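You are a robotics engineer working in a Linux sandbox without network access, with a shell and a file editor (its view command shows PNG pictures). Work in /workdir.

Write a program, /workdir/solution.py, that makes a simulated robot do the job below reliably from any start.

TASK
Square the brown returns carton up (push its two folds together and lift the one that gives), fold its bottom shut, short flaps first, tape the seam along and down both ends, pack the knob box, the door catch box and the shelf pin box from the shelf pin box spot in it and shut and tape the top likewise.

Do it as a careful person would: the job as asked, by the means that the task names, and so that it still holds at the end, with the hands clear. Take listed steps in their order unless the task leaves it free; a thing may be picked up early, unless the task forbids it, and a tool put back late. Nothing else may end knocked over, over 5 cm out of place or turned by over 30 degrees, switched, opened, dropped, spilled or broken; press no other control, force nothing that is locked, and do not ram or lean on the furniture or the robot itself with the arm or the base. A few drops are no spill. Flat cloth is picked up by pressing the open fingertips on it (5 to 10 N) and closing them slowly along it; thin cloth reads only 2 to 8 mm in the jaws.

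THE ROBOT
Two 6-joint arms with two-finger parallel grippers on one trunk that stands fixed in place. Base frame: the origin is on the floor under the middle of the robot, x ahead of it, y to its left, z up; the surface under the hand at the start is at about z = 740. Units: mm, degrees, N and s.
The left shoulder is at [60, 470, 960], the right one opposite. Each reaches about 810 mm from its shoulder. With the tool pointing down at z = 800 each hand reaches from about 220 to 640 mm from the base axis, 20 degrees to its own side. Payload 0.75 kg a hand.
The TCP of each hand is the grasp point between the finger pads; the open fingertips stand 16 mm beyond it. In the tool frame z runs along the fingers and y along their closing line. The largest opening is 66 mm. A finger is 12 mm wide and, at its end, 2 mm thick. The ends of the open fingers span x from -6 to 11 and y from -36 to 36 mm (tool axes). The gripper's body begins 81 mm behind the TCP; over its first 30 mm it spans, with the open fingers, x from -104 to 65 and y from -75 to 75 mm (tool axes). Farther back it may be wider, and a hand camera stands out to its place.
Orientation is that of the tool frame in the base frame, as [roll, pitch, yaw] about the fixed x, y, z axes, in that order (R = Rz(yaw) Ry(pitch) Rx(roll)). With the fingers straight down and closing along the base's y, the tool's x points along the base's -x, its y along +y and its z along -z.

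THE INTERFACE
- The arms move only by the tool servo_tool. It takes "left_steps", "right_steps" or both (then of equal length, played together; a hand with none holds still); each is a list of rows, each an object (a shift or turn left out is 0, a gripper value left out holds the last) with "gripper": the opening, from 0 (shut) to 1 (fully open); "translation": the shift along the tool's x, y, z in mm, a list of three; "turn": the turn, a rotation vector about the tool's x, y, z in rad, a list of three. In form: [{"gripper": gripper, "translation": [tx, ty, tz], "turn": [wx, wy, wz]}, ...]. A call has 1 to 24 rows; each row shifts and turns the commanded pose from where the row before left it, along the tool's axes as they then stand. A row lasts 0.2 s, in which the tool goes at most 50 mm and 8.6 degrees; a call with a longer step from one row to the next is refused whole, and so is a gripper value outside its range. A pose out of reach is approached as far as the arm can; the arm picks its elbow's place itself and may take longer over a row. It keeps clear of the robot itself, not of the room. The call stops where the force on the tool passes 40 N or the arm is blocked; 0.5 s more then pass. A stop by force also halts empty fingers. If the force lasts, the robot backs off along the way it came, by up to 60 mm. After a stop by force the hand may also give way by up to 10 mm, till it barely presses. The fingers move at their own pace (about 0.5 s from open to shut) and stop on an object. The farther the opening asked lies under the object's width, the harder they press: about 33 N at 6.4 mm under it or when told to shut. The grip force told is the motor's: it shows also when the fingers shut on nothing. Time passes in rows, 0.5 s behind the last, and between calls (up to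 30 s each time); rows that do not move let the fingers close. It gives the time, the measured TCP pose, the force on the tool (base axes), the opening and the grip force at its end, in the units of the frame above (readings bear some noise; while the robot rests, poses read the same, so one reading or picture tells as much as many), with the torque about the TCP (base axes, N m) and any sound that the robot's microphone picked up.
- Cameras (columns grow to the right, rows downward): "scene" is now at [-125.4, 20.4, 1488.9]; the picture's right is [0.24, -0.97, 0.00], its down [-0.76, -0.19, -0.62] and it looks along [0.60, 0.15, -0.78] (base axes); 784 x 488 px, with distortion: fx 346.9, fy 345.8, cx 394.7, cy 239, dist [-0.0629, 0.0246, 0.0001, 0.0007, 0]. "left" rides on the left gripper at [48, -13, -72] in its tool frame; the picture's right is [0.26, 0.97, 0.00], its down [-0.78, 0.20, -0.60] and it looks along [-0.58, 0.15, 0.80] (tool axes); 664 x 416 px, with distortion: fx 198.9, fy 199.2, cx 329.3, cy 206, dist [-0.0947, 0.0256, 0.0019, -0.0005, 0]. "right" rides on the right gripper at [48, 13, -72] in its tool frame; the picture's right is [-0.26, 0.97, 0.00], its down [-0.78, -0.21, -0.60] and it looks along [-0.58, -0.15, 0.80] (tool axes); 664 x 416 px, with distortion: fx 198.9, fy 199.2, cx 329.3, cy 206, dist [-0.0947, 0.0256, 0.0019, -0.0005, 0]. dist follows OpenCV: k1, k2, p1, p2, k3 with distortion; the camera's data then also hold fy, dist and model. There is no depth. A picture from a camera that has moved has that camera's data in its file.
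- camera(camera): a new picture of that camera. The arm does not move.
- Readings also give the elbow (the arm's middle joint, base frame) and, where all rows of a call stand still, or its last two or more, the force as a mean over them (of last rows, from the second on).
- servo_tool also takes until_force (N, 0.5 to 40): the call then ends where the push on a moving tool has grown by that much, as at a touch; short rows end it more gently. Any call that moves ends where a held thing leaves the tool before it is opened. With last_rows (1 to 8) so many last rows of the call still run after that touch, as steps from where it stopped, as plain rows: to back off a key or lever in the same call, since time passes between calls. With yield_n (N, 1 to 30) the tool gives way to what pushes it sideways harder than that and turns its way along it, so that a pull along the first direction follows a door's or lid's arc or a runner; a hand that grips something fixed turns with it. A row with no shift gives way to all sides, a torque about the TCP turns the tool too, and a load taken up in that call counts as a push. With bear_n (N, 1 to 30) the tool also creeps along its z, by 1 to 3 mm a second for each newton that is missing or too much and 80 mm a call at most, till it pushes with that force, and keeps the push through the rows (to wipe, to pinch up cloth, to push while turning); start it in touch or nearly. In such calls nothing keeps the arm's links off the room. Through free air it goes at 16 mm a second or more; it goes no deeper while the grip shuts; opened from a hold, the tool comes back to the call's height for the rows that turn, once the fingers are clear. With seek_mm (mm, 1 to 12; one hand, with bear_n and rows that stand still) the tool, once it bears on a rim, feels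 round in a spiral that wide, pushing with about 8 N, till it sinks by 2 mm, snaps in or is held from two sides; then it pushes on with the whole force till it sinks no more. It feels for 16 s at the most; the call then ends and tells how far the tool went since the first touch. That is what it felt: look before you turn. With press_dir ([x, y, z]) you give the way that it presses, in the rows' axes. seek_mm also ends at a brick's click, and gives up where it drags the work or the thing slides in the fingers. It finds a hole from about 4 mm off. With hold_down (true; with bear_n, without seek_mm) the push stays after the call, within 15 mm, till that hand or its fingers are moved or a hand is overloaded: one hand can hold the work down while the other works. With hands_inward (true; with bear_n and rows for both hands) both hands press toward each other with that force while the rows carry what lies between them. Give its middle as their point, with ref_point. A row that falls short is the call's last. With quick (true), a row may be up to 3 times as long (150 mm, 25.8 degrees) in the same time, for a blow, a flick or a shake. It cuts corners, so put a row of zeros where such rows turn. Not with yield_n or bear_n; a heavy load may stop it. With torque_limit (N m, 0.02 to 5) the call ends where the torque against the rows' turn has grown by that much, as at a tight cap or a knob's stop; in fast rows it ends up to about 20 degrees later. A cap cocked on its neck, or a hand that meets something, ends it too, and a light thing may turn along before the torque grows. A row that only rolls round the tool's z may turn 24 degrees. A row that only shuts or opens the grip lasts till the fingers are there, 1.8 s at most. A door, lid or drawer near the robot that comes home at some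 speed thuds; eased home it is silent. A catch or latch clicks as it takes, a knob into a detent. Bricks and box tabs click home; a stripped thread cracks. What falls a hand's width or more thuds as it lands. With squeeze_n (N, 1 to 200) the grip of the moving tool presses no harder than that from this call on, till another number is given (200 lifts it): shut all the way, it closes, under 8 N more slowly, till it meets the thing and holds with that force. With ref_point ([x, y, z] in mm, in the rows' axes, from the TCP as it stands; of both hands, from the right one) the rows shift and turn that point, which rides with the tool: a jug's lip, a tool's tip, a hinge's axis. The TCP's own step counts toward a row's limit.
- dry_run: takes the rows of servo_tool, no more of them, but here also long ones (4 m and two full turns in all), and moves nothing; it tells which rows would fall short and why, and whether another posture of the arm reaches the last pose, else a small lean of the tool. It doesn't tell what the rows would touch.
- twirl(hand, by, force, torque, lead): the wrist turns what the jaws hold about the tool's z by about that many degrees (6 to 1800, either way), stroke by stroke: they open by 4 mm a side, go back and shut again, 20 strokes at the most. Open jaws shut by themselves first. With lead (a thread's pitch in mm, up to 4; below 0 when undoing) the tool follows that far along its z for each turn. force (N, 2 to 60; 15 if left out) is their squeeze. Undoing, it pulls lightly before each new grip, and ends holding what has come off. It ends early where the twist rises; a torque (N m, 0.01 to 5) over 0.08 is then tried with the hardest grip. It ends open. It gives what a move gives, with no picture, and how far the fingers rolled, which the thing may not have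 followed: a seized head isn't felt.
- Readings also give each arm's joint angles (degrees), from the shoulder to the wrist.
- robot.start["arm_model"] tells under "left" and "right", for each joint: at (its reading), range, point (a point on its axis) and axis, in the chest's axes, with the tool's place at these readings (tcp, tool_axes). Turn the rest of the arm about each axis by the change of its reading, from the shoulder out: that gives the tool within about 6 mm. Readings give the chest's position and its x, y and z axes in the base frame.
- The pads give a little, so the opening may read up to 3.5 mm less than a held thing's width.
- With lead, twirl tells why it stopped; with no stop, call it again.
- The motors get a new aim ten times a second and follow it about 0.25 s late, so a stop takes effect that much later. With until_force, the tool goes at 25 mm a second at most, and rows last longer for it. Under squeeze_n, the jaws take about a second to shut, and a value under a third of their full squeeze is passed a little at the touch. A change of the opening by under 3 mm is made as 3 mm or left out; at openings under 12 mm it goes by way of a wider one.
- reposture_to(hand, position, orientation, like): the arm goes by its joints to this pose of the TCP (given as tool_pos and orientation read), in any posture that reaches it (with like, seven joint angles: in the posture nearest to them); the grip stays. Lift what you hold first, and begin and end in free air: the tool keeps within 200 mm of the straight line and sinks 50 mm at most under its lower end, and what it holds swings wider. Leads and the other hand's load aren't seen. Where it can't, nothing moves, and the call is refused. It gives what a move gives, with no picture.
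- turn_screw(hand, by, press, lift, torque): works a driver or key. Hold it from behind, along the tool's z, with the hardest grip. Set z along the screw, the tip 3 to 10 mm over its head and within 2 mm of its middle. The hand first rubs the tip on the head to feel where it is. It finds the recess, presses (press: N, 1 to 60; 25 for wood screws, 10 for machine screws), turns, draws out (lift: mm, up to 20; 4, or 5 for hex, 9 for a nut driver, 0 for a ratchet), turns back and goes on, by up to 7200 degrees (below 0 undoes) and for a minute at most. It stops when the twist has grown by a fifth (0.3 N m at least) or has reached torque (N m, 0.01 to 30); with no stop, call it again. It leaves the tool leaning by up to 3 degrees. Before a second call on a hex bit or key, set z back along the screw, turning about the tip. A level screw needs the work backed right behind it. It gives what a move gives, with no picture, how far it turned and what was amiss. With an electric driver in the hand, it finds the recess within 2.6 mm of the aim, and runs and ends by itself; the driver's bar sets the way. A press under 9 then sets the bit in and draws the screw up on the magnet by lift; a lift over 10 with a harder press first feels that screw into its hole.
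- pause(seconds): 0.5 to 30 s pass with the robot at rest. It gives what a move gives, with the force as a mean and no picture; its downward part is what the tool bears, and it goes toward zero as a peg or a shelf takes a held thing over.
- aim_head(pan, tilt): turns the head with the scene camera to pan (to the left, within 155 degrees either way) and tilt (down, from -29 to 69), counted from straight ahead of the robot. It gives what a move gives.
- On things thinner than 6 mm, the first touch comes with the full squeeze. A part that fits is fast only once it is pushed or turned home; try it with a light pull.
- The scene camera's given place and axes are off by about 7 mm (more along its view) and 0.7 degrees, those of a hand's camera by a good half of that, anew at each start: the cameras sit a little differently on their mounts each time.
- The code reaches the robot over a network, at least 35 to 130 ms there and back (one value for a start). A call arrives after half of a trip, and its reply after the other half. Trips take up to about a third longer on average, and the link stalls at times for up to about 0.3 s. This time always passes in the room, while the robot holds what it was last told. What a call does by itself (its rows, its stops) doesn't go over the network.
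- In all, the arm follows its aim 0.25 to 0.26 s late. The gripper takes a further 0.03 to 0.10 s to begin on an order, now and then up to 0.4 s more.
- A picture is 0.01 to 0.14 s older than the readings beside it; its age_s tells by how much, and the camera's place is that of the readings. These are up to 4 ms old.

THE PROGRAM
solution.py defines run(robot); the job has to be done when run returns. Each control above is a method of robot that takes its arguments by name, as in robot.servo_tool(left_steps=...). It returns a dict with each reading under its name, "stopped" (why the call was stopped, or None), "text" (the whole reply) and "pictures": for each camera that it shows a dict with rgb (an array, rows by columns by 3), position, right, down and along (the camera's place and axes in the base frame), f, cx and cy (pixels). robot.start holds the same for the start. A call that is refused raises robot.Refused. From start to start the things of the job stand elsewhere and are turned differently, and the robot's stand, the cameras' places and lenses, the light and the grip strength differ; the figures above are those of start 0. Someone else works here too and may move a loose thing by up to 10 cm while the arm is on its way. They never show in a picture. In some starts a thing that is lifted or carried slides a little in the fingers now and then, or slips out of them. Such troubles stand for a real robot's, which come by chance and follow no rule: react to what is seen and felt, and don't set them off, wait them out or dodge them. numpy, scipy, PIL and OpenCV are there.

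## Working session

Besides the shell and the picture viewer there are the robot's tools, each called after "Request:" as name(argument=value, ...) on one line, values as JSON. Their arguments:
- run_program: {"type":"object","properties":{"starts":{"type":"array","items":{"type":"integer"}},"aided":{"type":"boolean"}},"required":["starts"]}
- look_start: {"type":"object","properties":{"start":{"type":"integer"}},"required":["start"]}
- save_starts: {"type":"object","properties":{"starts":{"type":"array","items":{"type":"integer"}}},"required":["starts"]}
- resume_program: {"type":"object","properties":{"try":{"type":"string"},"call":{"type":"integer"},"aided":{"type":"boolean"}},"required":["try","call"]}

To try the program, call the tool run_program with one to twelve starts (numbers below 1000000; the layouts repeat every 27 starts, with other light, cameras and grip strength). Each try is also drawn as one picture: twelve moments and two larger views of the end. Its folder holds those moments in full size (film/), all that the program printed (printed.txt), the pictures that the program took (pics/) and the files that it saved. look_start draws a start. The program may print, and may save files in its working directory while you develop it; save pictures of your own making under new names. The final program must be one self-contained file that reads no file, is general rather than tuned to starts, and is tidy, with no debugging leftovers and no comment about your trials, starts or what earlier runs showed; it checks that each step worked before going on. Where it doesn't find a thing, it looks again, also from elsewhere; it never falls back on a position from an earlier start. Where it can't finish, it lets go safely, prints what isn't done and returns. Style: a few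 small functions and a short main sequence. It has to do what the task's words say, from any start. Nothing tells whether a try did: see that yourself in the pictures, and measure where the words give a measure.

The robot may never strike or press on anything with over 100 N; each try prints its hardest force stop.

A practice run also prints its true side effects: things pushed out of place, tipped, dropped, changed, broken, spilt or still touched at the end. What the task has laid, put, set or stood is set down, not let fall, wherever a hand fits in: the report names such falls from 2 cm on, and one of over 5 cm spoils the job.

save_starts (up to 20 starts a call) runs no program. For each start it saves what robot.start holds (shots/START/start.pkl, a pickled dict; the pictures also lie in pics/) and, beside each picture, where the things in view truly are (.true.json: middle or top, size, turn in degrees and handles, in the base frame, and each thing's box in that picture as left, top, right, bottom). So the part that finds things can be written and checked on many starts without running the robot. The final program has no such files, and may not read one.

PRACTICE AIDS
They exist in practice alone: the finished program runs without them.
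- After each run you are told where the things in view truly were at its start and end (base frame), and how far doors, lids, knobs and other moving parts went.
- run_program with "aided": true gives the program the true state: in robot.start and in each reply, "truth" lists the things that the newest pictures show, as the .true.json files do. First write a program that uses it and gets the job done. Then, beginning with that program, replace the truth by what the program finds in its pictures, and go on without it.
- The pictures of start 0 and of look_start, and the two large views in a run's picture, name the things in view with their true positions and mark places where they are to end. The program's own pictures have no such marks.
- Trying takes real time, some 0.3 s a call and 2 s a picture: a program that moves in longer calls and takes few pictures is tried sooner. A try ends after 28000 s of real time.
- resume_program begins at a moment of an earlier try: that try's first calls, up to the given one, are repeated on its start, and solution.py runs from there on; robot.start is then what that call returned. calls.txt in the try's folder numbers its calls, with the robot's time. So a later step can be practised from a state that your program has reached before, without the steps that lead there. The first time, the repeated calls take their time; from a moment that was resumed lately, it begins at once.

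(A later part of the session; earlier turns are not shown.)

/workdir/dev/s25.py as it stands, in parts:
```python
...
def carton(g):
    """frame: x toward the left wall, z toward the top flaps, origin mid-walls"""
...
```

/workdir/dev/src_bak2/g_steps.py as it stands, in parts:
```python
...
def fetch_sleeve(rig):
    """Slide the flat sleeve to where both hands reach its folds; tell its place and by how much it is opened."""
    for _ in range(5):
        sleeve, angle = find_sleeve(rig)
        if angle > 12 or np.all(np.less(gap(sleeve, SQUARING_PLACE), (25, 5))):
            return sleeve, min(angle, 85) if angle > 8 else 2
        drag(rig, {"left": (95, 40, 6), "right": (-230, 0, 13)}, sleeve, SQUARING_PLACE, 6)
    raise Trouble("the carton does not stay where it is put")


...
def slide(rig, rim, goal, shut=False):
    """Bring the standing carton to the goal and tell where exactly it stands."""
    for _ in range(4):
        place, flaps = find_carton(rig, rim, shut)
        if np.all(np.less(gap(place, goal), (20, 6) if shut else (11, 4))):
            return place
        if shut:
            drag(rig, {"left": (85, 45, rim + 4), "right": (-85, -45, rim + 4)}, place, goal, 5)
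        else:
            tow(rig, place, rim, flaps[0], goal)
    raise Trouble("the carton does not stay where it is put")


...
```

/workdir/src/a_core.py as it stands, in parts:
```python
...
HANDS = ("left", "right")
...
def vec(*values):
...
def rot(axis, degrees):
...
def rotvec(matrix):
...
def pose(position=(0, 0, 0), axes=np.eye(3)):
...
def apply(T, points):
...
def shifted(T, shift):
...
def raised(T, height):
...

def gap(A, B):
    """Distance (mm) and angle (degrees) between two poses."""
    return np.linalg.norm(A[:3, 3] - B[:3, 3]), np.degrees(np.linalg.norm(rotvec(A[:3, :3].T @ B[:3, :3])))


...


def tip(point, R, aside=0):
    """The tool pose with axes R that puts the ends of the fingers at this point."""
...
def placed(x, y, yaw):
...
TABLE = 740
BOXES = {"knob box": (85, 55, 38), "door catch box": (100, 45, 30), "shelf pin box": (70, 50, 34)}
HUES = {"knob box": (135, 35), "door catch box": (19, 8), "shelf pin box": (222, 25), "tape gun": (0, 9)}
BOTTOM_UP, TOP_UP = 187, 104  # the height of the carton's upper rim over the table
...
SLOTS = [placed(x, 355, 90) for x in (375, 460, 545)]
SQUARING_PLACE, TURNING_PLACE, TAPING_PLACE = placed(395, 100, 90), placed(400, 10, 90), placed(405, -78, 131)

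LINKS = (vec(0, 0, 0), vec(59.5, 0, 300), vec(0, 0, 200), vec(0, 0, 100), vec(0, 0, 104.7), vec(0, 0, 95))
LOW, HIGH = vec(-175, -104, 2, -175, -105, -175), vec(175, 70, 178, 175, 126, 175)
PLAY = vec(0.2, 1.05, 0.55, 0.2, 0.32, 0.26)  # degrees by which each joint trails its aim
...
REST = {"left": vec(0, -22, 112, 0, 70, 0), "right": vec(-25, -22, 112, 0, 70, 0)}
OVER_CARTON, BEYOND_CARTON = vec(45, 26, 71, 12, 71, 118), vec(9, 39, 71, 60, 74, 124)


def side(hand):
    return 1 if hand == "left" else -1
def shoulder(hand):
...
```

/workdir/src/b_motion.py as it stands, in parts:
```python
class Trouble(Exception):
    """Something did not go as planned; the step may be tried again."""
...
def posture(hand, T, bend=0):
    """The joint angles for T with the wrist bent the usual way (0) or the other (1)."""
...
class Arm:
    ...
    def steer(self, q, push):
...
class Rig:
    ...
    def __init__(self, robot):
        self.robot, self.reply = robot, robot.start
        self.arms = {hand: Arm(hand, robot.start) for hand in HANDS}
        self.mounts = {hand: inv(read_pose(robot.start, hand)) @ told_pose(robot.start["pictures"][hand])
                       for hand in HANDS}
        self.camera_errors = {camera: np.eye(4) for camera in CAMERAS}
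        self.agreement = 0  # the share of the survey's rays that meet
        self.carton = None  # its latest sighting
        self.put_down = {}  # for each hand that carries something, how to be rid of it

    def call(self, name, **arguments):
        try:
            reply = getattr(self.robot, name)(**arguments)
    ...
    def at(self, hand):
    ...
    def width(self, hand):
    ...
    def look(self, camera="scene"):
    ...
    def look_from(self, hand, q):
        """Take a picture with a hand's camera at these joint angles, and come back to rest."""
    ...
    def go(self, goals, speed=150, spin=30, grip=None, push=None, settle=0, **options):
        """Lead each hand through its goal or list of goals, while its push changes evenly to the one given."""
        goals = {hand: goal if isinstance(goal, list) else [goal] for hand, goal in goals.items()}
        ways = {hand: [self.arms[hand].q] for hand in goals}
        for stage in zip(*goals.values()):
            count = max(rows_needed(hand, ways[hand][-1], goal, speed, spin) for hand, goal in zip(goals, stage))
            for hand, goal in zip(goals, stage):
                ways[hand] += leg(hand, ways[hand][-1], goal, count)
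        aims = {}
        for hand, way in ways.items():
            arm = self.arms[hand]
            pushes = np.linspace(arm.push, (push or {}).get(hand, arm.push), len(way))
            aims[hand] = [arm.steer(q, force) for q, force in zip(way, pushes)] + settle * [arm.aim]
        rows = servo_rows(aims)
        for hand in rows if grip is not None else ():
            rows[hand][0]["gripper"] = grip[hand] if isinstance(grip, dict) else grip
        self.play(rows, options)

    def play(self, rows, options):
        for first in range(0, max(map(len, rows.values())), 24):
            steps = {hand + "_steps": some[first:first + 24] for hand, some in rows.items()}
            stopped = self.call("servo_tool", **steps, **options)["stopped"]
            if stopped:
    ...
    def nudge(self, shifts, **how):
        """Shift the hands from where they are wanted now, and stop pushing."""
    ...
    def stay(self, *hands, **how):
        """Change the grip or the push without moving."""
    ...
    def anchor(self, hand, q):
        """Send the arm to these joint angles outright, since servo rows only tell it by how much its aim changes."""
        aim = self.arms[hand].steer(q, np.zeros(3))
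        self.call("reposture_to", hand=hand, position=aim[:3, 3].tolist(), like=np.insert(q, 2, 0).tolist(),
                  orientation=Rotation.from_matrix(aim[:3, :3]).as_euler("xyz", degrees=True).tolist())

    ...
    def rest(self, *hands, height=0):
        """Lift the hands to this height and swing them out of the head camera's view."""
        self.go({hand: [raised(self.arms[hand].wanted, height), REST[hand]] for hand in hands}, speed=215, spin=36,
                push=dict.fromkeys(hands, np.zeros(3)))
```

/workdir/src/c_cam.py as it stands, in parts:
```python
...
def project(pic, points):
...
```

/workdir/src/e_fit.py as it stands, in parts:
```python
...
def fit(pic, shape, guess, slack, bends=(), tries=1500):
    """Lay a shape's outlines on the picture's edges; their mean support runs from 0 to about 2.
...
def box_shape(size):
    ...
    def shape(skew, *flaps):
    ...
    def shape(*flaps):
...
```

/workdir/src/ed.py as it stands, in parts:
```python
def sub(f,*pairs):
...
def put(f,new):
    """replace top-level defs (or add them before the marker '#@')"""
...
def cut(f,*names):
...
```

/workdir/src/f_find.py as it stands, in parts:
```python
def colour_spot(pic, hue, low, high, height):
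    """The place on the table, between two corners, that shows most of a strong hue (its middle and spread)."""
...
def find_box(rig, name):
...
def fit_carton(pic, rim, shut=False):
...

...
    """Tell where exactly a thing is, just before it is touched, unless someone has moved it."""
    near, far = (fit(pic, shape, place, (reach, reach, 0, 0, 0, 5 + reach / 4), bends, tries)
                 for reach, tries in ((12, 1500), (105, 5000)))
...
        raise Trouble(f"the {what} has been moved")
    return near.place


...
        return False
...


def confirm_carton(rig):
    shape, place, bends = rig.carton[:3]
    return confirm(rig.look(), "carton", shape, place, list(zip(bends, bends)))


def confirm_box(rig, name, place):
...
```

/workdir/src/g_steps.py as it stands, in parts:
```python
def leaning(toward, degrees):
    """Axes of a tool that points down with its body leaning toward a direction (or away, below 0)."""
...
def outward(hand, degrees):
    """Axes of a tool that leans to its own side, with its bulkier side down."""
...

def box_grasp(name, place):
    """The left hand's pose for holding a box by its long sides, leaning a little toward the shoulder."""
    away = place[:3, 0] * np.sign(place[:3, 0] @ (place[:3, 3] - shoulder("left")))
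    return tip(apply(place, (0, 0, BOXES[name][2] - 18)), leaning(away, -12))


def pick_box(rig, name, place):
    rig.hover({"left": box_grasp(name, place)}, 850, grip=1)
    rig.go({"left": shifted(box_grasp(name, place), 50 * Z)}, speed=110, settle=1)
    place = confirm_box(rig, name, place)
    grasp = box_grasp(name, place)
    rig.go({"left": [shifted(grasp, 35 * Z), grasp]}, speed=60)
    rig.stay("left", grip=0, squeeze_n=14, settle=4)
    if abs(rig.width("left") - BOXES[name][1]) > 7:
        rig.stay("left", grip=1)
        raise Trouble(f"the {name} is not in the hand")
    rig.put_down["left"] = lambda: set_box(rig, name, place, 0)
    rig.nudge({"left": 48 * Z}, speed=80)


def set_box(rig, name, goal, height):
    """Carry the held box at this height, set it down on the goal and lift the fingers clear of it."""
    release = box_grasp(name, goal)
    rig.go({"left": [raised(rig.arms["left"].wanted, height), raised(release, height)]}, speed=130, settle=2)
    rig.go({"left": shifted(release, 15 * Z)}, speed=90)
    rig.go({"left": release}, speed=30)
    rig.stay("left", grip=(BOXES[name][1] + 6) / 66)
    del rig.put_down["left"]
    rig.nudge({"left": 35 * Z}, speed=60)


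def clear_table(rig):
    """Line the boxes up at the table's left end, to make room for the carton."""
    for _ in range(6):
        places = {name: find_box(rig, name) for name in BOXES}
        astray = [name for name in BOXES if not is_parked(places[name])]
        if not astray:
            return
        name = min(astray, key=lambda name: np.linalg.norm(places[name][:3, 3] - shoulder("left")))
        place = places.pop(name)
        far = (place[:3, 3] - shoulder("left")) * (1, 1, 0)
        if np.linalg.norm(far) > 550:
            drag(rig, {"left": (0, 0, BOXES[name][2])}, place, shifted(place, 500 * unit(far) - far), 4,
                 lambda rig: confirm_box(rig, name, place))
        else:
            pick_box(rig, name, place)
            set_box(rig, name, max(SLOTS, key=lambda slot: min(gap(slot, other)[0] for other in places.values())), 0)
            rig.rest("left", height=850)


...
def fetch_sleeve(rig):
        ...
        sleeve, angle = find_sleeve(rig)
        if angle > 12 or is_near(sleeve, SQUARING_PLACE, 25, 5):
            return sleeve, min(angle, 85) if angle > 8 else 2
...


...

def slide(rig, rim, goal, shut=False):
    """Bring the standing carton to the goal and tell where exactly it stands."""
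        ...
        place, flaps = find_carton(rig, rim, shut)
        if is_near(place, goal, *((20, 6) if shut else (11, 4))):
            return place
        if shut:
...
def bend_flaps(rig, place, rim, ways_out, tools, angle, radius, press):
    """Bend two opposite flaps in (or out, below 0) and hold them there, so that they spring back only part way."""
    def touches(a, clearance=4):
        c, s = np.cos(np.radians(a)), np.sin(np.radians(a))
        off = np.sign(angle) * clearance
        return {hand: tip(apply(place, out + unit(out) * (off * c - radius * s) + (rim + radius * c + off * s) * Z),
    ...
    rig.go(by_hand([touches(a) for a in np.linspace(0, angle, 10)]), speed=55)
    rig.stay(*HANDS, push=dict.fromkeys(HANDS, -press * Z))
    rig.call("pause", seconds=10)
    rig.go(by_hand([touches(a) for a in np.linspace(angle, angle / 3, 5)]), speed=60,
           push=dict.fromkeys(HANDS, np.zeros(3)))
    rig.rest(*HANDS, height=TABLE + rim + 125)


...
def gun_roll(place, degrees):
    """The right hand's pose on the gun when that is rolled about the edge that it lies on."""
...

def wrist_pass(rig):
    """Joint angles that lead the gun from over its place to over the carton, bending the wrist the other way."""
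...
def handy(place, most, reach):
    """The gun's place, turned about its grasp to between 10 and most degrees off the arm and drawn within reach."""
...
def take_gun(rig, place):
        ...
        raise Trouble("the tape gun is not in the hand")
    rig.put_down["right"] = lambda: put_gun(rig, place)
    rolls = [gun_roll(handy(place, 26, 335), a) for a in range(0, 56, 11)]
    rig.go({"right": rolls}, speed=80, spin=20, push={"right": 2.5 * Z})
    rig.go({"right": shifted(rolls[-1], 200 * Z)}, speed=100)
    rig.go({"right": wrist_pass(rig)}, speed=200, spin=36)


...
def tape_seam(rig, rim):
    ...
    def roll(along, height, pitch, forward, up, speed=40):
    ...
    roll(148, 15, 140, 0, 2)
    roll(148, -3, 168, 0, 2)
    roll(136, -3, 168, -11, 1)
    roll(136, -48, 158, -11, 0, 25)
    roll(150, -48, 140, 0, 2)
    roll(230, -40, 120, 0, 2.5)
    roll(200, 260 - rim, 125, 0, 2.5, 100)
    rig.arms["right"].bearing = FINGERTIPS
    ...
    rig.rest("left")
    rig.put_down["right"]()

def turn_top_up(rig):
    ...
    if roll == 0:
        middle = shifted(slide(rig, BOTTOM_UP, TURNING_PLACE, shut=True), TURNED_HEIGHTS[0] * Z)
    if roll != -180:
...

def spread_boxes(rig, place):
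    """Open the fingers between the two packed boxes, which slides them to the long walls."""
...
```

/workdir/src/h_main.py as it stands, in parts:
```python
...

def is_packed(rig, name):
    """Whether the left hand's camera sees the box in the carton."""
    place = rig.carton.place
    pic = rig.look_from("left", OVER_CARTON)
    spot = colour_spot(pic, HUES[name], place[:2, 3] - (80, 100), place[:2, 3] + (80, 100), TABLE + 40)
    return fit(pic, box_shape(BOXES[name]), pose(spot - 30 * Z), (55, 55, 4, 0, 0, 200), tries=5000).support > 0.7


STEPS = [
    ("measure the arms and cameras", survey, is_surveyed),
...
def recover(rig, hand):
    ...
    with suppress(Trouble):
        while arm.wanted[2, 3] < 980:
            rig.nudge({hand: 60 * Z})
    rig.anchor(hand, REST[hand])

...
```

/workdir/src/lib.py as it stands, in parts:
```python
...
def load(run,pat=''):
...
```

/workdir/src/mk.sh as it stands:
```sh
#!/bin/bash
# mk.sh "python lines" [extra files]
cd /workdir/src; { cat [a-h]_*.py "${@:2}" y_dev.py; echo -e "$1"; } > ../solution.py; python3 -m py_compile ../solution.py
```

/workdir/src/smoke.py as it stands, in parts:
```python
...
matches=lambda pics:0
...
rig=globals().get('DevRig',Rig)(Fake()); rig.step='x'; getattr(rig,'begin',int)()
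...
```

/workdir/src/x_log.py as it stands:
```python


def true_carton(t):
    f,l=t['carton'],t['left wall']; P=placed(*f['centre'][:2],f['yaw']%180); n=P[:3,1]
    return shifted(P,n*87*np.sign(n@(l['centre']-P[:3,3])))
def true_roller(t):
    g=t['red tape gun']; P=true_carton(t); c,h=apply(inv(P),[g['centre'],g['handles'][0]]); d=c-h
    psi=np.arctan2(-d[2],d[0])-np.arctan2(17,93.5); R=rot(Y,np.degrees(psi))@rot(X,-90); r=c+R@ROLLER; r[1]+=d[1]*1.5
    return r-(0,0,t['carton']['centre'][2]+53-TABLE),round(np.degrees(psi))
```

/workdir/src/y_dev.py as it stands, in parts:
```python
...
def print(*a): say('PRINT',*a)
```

View /workdir/pics/m.png

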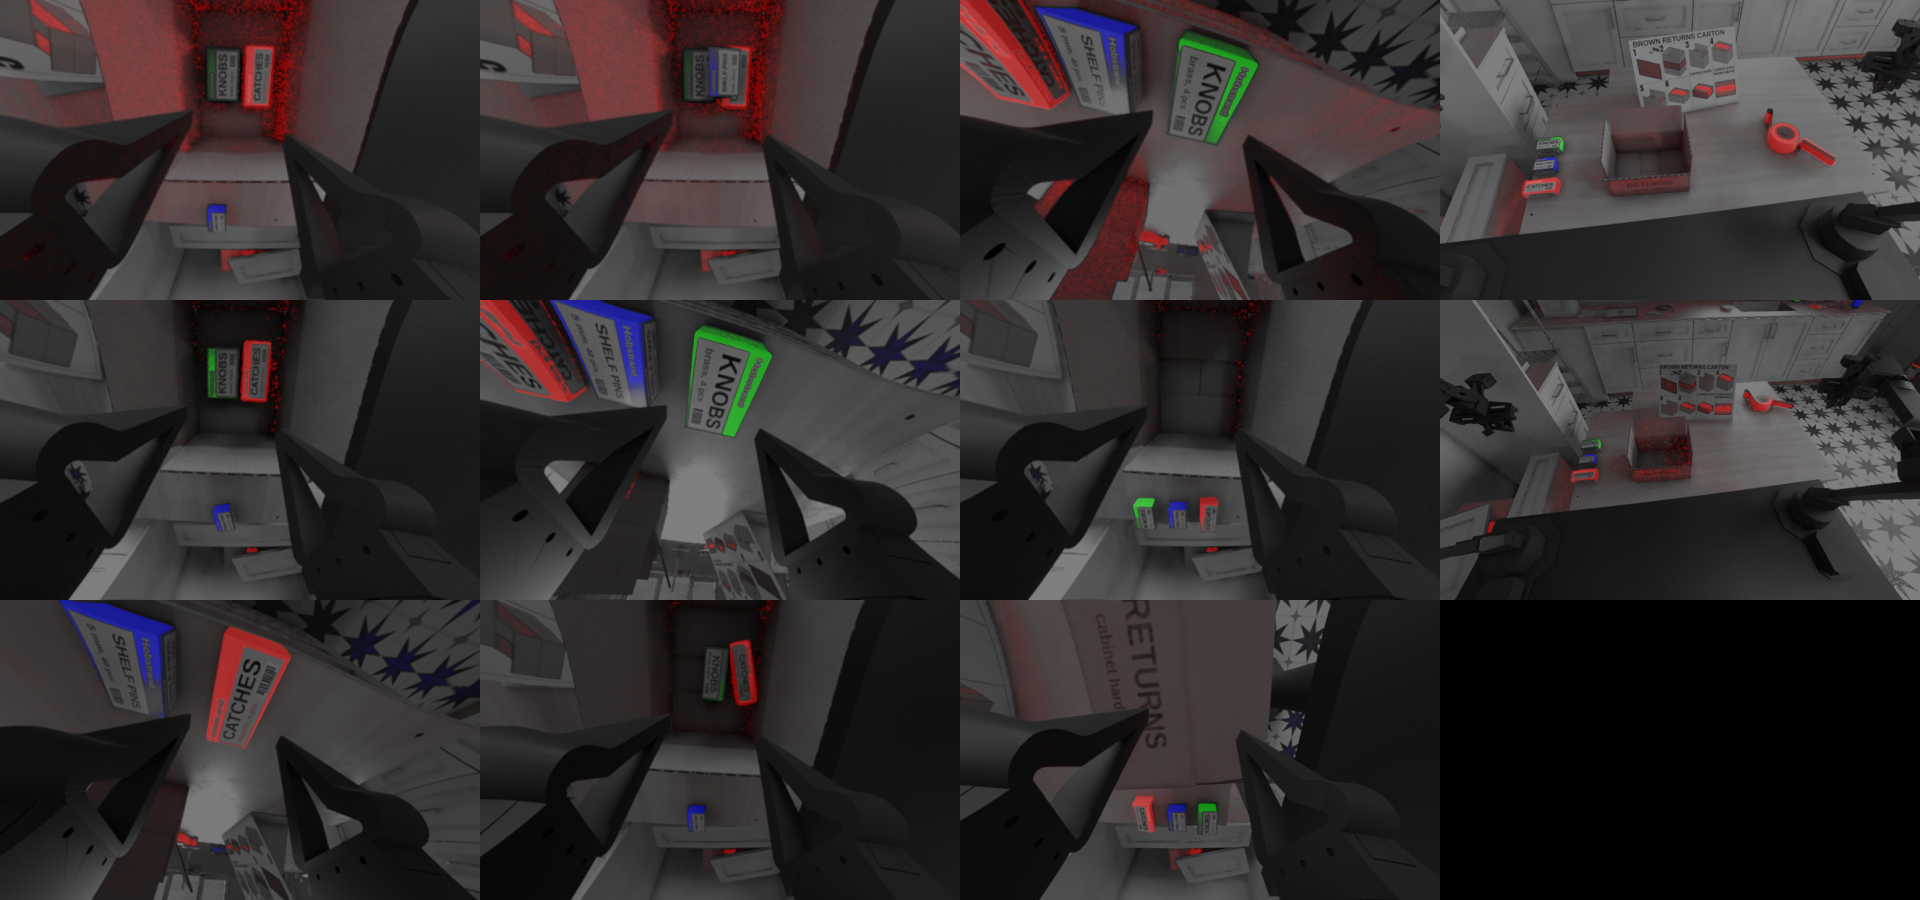

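```bash
cd /workdir/src; cp -r /workdir/src /workdir/dev/src_bak2; cat > /tmp/e.py <<'E'
from ed import *
put('f_find.py','''
def confirm(pic, what, shape, place, bends=(), likely=lambda place: True):
    """Tell where exactly a thing is, just before it is touched, unless someone has moved it."""
    near, far = (fit(pic, shape, place, (reach, reach, 0, 0, 0, 5 + reach / 4), bends, tries)
                 for reach, tries in ((12, 1500), (105, 5000)))
    if near.support < 0.4 or far.score > 1.3 * near.score and likely(far.place) and not is_near(far.place, place, 12, 8):
        raise Trouble(f"the {what} has been moved")
    return near.place


def has_box_colour(pic, name, place):
    """Whether a box at this place, held against the white of its label, has the colour of the one named."""
    corners = project(pic, apply(place, np.hstack(box_shape(BOXES[name])())[0]))
    inside = cv2.fillConvexPoly(np.zeros(pic["rgb"].shape[:2]), cv2.convexHull(corners.round().astype(np.int32)), 1)
    colours = pic["rgb"][cv2.erode(inside, np.ones((5, 5))) > 0] + 1.0
    if len(colours) < 50:
        return False
    white = colours[colours.min(1) >= np.percentile(colours.min(1), 85)].mean(0)
    return np.argmax(colours.mean(0) / white) == round(HUES[name][0] / 120)


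def confirm_box(rig, name, place):
    pic = rig.look("left")
    return confirm(pic, name, box_shape(BOXES[name]), place, likely=lambda there: has_box_colour(pic, name, there))
''')
put('a_core.py','''
def gap(A, B):
    """Distance (mm) and angle (degrees) between two poses."""
    return np.linalg.norm(A[:3, 3] - B[:3, 3]), np.degrees(np.linalg.norm(rotvec(A[:3, :3].T @ B[:3, :3])))


def is_near(A, B, distance, angle):
    return np.all(np.less(gap(A, B), (distance, angle)))
''')
sub('g_steps.py',"np.all(np.less(gap(sleeve, SQUARING_PLACE), (25, 5)))","is_near(sleeve, SQUARING_PLACE, 25, 5)",
"np.all(np.less(gap(place, goal), (20, 6) if shut else (11, 4)))","is_near(place, goal, *((20, 6) if shut else (11, 4)))")
E
./py /tmp/e.py; cat > /tmp/t.py <<'E'
from lib import *
def ratio(pic,name,place):
    corners = project(pic, apply(place, np.hstack(box_shape(BOXES[name])())[0]))
    inside = cv2.fillConvexPoly(np.zeros(pic["rgb"].shape[:2]), cv2.convexHull(corners.round().astype(np.int32)), 1)
    colours = pic["rgb"][cv2.erode(inside, np.ones((5, 5))) > 0] + 1.0
    if len(colours)<50: return '-'
    white = colours[colours.min(1) >= np.percentile(colours.min(1), 85)].mean(0); r=colours.mean(0)/white; s=np.sort(r)
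    return 'RGB'[r.argmax()]+'%d'%(100*(s[2]/s[1]-1))
for run in sorted(glob.glob('/workdir/runs/049*')+glob.glob('/workdir/runs/050*')):
    if not os.path.exists(run+'/pics.pkl'): continue
    out=[]
    for p in load(os.path.basename(run),'left'):
        if 'fits' not in p or 'pack' not in p['step']: continue
        name=list(BOXES)[int(p['step'][-1])-1]
        out.append('GRB'[int(p['step'][-1])-1].lower()+('in' if 'packed' in p['why'] else '')+':'+'/'.join(ratio(p,name,f[4][0]) for f in p['fits']))
    print(run[14:],*out)
E
./py /tmp/t.py
```

```text
049_start0
049_start12 gin:R16 rin:R0 bin:B0
049_start25 g:G8/G8 gin:G4 r:R23/R6 rin:R13 b:B16/B16 bin:B1
050_start0
050_start19 g:G9/B5 gin:G5 r:R20/R3 rin:R16 b:B15/B15 bin:R1
050_start2 g:G10/B7 gin:R2 g:G10/B7 gin:G7 r:R22/R22 rin:R15 b:B16/B16 bin:R16
050_start26
```

```bash
cd /workdir/src; cat > /tmp/e.py <<'E'
from ed import *
sub('b_motion.py',
"""        self.play(rows, options)

""","""        self.play(rows, options)
        for hand in goals:
            if not is_near(self.at(hand), self.arms[hand].wanted, 75, 20):
                raise Trouble(f"the {hand} hand has not followed")

""",
"steer(q, np.zeros(3))\n        self.call(","steer(q, self.arms[hand].push)\n        self.call(",
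"""                push=dict.fromkeys(hands, np.zeros(3)))
""","""                push=dict.fromkeys(hands, np.zeros(3)))
        for hand in hands:
            if not is_near(self.at(hand), self.arms[hand].wanted, 11, 3):
                self.anchor(hand, REST[hand])
""",
"""how to be rid of it
""","""how to be rid of it
        self.gun_home = None  # where the tape gun belongs, while it is away from there
        self.packed = []  # the boxes that have been let go in the carton
""")
sub('a_core.py',"""placed(405, -78, 131)
""","""placed(405, -78, 131)
# The boxes' places in the carton: in its middle, clear of the short flaps' swing.
PACKING = dict(zip(BOXES, (pose((0, -37, 9), rot(X, -8)), pose((0, 37, 9), rot(X, 8)), pose((0, -27, 45), rot(Z, 90)))))
""",
"""vec(9, 39, 71, 60, 74, 124)
""","""vec(9, 39, 71, 60, 74, 124)
GUN_WAY = [vec(-25, 10, 90, 75, 70, 130), vec(-10, 0, 100, 60, 20, 120), vec(-10, -5, 100, 0, 20, 100)]
WRIST_BACK = vec(-10, -5, 100, 0, -20, 100)  # taping needs the wrist bent the other way
""")
cut('g_steps.py','wrist_pass','spread_boxes')
put('g_steps.py','''
def box_grasp(name, place):
    """The left hand's pose for holding a box by its long sides, leaning a little toward the shoulder."""
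    away = X * np.sign(place[:3, 0] @ (place[:3, 3] - shoulder("left")))
    return place @ tip((BOXES[name][2] - 18) * Z, leaning(away, -12))


def set_box(rig, name, goal, height=815):
    """Carry the held box at this height, set it down on the goal and lift the fingers clear of it."""
    release = box_grasp(name, goal)
    rig.go({"left": [raised(rig.arms["left"].wanted, height), raised(release, height)]}, speed=130, settle=2)
    rig.go({"left": shifted(release, 15 * Z)}, speed=90)
    rig.go({"left": release}, speed=30)
    rig.stay("left", grip=min(rig.width("left") + 7, 66) / 66)
    del rig.put_down["left"]
    rig.nudge({"left": -35 * release[:3, 2]}, speed=60)


def fold_short_flaps(rig, rim):
    """The hands only just fit between the long flaps; one that lands on a flap's edge tries again a little aside."""
    place, hands = slide(rig, rim, TURNING_PLACE), HANDS
    for aside in (0, -9, 9):
        hands = bend_flaps(rig, place @ pose(aside * Y), rim - 4, {hand: 122 * side(hand) * X for hand in hands},
                           {hand: outward(hand, 10) for hand in hands}, 154, 40, 0)
        if not hands:
            return
    raise Trouble("a short flap does not go down")


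def pack(rig, name):
    place = slide(rig, TOP_UP, TURNING_PLACE, slack=1.7)
    box = find_box(rig, name)
    pick_box(rig, name, box)
    rig.nudge({"left": min(285 - box[1, 3], 0) * Y}, speed=110)  # away from the table's edge
    confirm_carton(rig)
    set_box(rig, name, place @ PACKING[name], 970)
    rig.packed.append(name)
    rig.rest("left", height=970)
''')
sub('g_steps.py',"set_box(rig, name, place, 0)","set_box(rig, name, place)",
"for other in places.values())), 0)","for other in places.values())))",
'if abs(rig.width("left") - BOXES[name][1]) > 7:','if not BOXES[name][2] - 5 < rig.width("left") < BOXES[name][1] + 7:',
"def slide(rig, rim, goal, shut=False):","def slide(rig, rim, goal, slack=1, shut=False):",
"*((20, 6) if shut else (11, 4)))","11 * slack, 4 * slack)",
"TURNING_PLACE, shut=True)","TURNING_PLACE, 1.7, shut=True)",
'''so that they spring back only part way."""''','''so that they spring back only part way.

    Tell which hands were kept from getting down that far.
    """''',
'''    rig.stay(*HANDS, push=dict.fromkeys(HANDS, -press * Z))
    rig.call("pause", seconds=10)
''','''    rig.stay(*tools, push=dict.fromkeys(tools, -press * Z))
    rig.call("pause", seconds=10)
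    kept_up = [hand for hand in tools if rig.at(hand)[2, 3] > rig.arms[hand].wanted[2, 3] + 15]
''',
'''           push=dict.fromkeys(HANDS, np.zeros(3)))
    rig.rest(*HANDS, height=TABLE + rim + 125)
''','''           push=dict.fromkeys(tools, np.zeros(3)))
    rig.rest(*tools, height=TABLE + rim + 125)
    return kept_up
''',
'''    rig.put_down["right"] = lambda: put_gun(rig, place)
''','''    rig.gun_home = place if rig.gun_home is None else rig.gun_home
    rig.put_down["right"] = lambda: put_gun(rig)
''',
'''    rig.go({"right": wrist_pass(rig)}, speed=200, spin=36)
''','''    rig.go({"right": GUN_WAY}, speed=200, spin=36)
    rig.anchor("right", WRIST_BACK)
''',
'''    rig.put_down["right"]()''','''    put_gun(rig)''',
'''    roll(148, -3, 168, 0, 2)
    roll(136, -3, 168, -11, 1)
    roll(136, -48, 158, -11, 0, 25)
    roll(150, -48, 140, 0, 2)
    roll(230, -40, 120, 0, 2.5)
''','''    roll(150, -2, 164, 0, 2)
    roll(139, -2, 164, -11, 2)
    roll(139, -38, 154, -11, 0, 25)
    roll(152, -38, 140, 0, 2)
    roll(230, -32, 120, 0, 2.5)
''')
put('g_steps.py','''
def put_gun(rig):
    if rig.arms["right"].q[4] < 0:
        rig.go({"right": [vec(50, -10, 100, 0, -20, -10), WRIST_BACK]}, speed=200, spin=36, push={"right": 2.5 * Z})
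        rig.anchor("right", GUN_WAY[-1])
        rig.go({"right": GUN_WAY[::-1]}, speed=200, spin=36)
    rolls = [gun_roll(handy(rig.gun_home, 26, 335), a) for a in range(55, -1, -11)]
    rig.go({"right": posture("right", shifted(rolls[0], 200 * Z))}, speed=200, spin=36, push={"right": 2.5 * Z})
    rig.go({"right": shifted(rolls[0], 5 * Z)}, speed=100)
    rig.go({"right": rolls[1:] + [gun_roll(rig.gun_home, 0)]}, speed=80, spin=20, push={"right": np.zeros(3)})
    rig.stay("right", grip=1)
    del rig.put_down["right"]
    rig.gun_home = None
    rig.rest("right", height=900)
''')
put('h_main.py','''
def is_packed(rig, name):
    """Whether the left hand's camera sees the box in the carton."""
    place = rig.carton.place
    pic = rig.look_from("left", OVER_CARTON)
    spot = colour_spot(pic, HUES[name], place[:2, 3] - (60, 80), place[:2, 3] + (60, 80), TABLE + 55)
    found = fit(pic, box_shape(BOXES[name]), pose(spot - 28 * Z), (60, 60, 22, 0, 0, 200), tries=6000)
    return found.support > 0.7 if name in rig.packed else found.support > 1.2 and has_box_colour(pic, name, found.place)
''')
sub('h_main.py','''        while arm.wanted[2, 3] < 980:
            rig.nudge({hand: 60 * Z})
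''','''        while arm.wanted[2, 3] < 1035:
            rig.nudge({hand: 45 * Z})
    if arm.q[4] > 0:
        with suppress(Trouble):
            rig.rest(hand)
''')
E
./py /tmp/e.py; cat smoke.py | head -60; cat dry.py
```

```text
#!/usr/bin/env python3
# runs every step and check on a fake robot, to catch plain Python errors
import sys,os,pickle,glob,traceback,builtins
os.makedirs('/tmp/dry',exist_ok=True); os.chdir('/tmp/dry')
for f in glob.glob('*'): os.remove(f)
exec(compile(open('/workdir/solution.py').read(),'/workdir/solution.py','exec'))
class Fake:
    class Refused(Exception): pass
    start=pickle.load(open('/workdir/shots/25/start.pkl','rb'))
    def __getattr__(s,name):
        def f(**k):
            r=dict(s.start,stopped=None,left_grip_width=50,right_grip_width=22)
            for h in HANDS: r[h+'_joint angles']=np.insert(rig.arms[h].q,2,0)
            if k.get('camera') in HANDS:
                h=k['camera']; T=rig.arms[h].wanted@rig.mounts[h]
                r['pictures']={h:dict(s.start['pictures'][h],position=T[:3,3],right=T[:3,0],down=T[:3,1],along=T[:3,2])}
            return r
        return f
key='_fit' if '_fit' in globals() else 'fit'; F=globals()[key]
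def quick(pic,shape,guess,slack,bends=(),tries=0):
    b=np.array([np.mean(x) for x in bends]); shape(*b[:,None])
    return Sighting(shape,TURNING_PLACE if tries==12000 and 'tap' not in what and 'fold the long' not in what else TAPING_PLACE if tries==12000 else guess,b,1,1)
globals()[key]=quick
matches=lambda pics:0
fit_errors=lambda *a:({c:(np.zeros(6),np.eye(4)) for c in CAMERAS},1)
rig=globals().get('DevRig',Rig)(Fake()); rig.step='x'; getattr(rig,'begin',int)()
for what,step,check,*a in STEPS+[('rec',recover,recover,h) for h in HANDS]:
    for f in step,check:
        try: f(rig,*a)
        except Trouble as e: builtins.print(f.__name__,'trouble',e); [rig.anchor(h,REST[h]) for h in HANDS]
if 'DO' in globals(): DO(rig,*STEPS[0]); pickle.dumps(rig.pics); pickle.dumps(rig.log); pickle.dumps({k:v for k,v in rig.__dict__.items() if k not in('robot','carton','arms','put_down')})
builtins.print('smoke ok')
#!/usr/bin/env python3
# nominal kinematic play-through of the steps: reach, load, clearances
import sys,os,pickle,glob
os.makedirs('/tmp/dry',exist_ok=True); os.chdir('/tmp/dry')
for f in glob.glob('*'): os.remove(f)
exec(compile(open('/workdir/solution.py').read(),'/workdir/solution.py','exec'))
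BODY=np.array([(2,0,16),(0,75,-81),(0,-75,-81),(-104,21,-96),(-104,-21,-96),(65,0,-72),(0,0,-200)],float)
class Fake:
    class Refused(Exception): pass
    start=pickle.load(open('/workdir/shots/25/start.pkl','rb'))
class Dry(Rig):
    def call(s,name,**k): s.calls+=1; return {'stopped':None}
    def at(s,h): return s.arms[h].wanted
    def width(s,h): return 50 if h=='left' else 22
rig=Dry(Fake()); rig.calls=0; seen=[]
row=Arm.steer
def spy(s,q,push):
    jump=np.abs(q-s.q).max(); r=row(s,q,push); B=apply(s.wanted,BODY); w=caller()
    seen.append((s.hand,w,load(s.hand,q),-room(q),-abs(q[4]),jump,-B[1:,2].min(),max([b[0] for b in B if b[2]<1040 and -450<b[1]<50]+[0]),-min([b[2] for b in B if b[0]<180]+[999])))
    return r
def caller(): return [f.name for f in traceback.extract_stack() if f.name not in('spy','go','caller','<listcomp>')][-1]
Arm.steer=spy
def test(name,f,*a):
    seen.clear(); n=rig.calls
    try: f(rig,*a)
    except Trouble as e: print('  TROUBLE',e,[x.name for x in traceback.extract_tb(e.__traceback__)]); [rig.arms[h].steer(REST[h],0*Z) for h in HANDS]
    o=f'{name} c{rig.calls-n}: '
    for i,(k,lim) in enumerate((('load',10),('room',-12),('q5',-12),('jump',14),('low',-770),('leaflet',620),('platf',-880)),2):
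        if not seen: break
        b=max(seen,key=lambda s:s[i])
        if b[i]>lim: o+=f'{k} {abs(b[i]):.1f} ({b[0][0]} {b[1]}) '
    print(o)
def feed(name,*v):
    it=list(v); globals()[name]=lambda *a,**k:it.pop(0) if len(it)>1 else it[0]
exec(open('/workdir/src/'+(sys.argv[1] if len(sys.argv)>1 else 't_dry.py')).read())
```

```bash
cd /workdir/src; ./mk.sh "del print"; ./dry.py | cut -c1-170; ./mk.sh "FILM={'roll':24}; LAX=('is_taped',); LIMIT=3" x_log.py; ./smoke.py; cat > /tmp/t.py <<'E'
from lib import *
import resource
P=load('050_start0','p183'); p=P[0]; print(resource.getrusage(0).ru_maxrss/1e3)
t=time.time(); f=fit_carton(p,BOTTOM_UP); print(time.time()-t, resource.getrusage(0).ru_maxrss/1e3,'MB')
P=load('050_start0','survey'); m=matches(P); print(time.time()-t, resource.getrusage(0).ru_maxrss/1e3,'MB')
E
./py /tmp/t.py
```

```text
rest c1: 
box c5: 
box c5: 
box c5: 
box c5: 
box c5: 
box c5: 
dragbox c6: load 10.8 (l drag) 
drag c6: 
drag c6: load 11.0 (l drag) room 8.9 (l drag) low 763.7 (l drag) 
drag c6: load 10.2 (l drag) 
drag c6: 
drag c6: leaflet 621.4 (r hover) 
square c29: low 758.6 (l open_sleeve) 
stand c9: low 762.5 (l turn_over) 
gun c8: room 5.0 (r hover) jump 40.0 (r anchor) 
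  put c10: room 5.0 (r put_gun) jump 40.0 (r anchor) 
gun c8: room 5.0 (r hover) jump 40.0 (r anchor) 
  put c10: room 5.0 (r put_gun) jump 40.0 (r anchor) 
gun c8: room 10.8 (r take_gun) jump 40.0 (r anchor) 
  put c9: room 10.8 (r put_gun) jump 40.0 (r anchor) 
gun c8: room 10.8 (r take_gun) jump 40.0 (r anchor) 
  put c9: room 10.8 (r put_gun) jump 40.0 (r anchor) 
gun c9: room 11.9 (r hover) jump 40.0 (r anchor) 
  put c11: room 11.9 (r put_gun) jump 40.0 (r anchor) 
gun c8: room 5.0 (r hover) jump 40.0 (r anchor) 
  put c9: room 5.0 (r put_gun) jump 40.0 (r anchor) 
short {} []
long {'load': (10.6, 'l hover')} []
tape {'load': (10.6, 'l tape_seam'), 'room': (10.9, 'r put_gun'), 'jump': (40.0, 'r anchor'), 'leaflet': (654.0, 'r roll')} []
short {} []
long {'load': (10.9, 'l come_down')} []
tape {'load': (10.8, 'l tape_seam'), 'room': (9.3, 'l tape_seam'), 'jump': (40.0, 'r anchor'), 'platf': (852.7, 'r roll'), 'leaflet': (654.0, 'r roll')} []
flip {'low': (759.8, 'l come_down')} []
flip {'low': (761.1, 'r nudge')} []
flip {'low': (750.3, 'l nudge')} []
splay {'load': (11.1, 'l bend_flaps'), 'room': (11.8, 'l bend_flaps')} []
pack {'load': (10.4, 'l set_box')} []
pack {'load': (10.0, 'l set_box')} []
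pack {'load': (10.5, 'l set_box')} []
square_up trouble the carton does not stay where it is put
smoke ok
100.108
5.299880027770996 171.532 MB
18.146308660507202 378.992 MB
```

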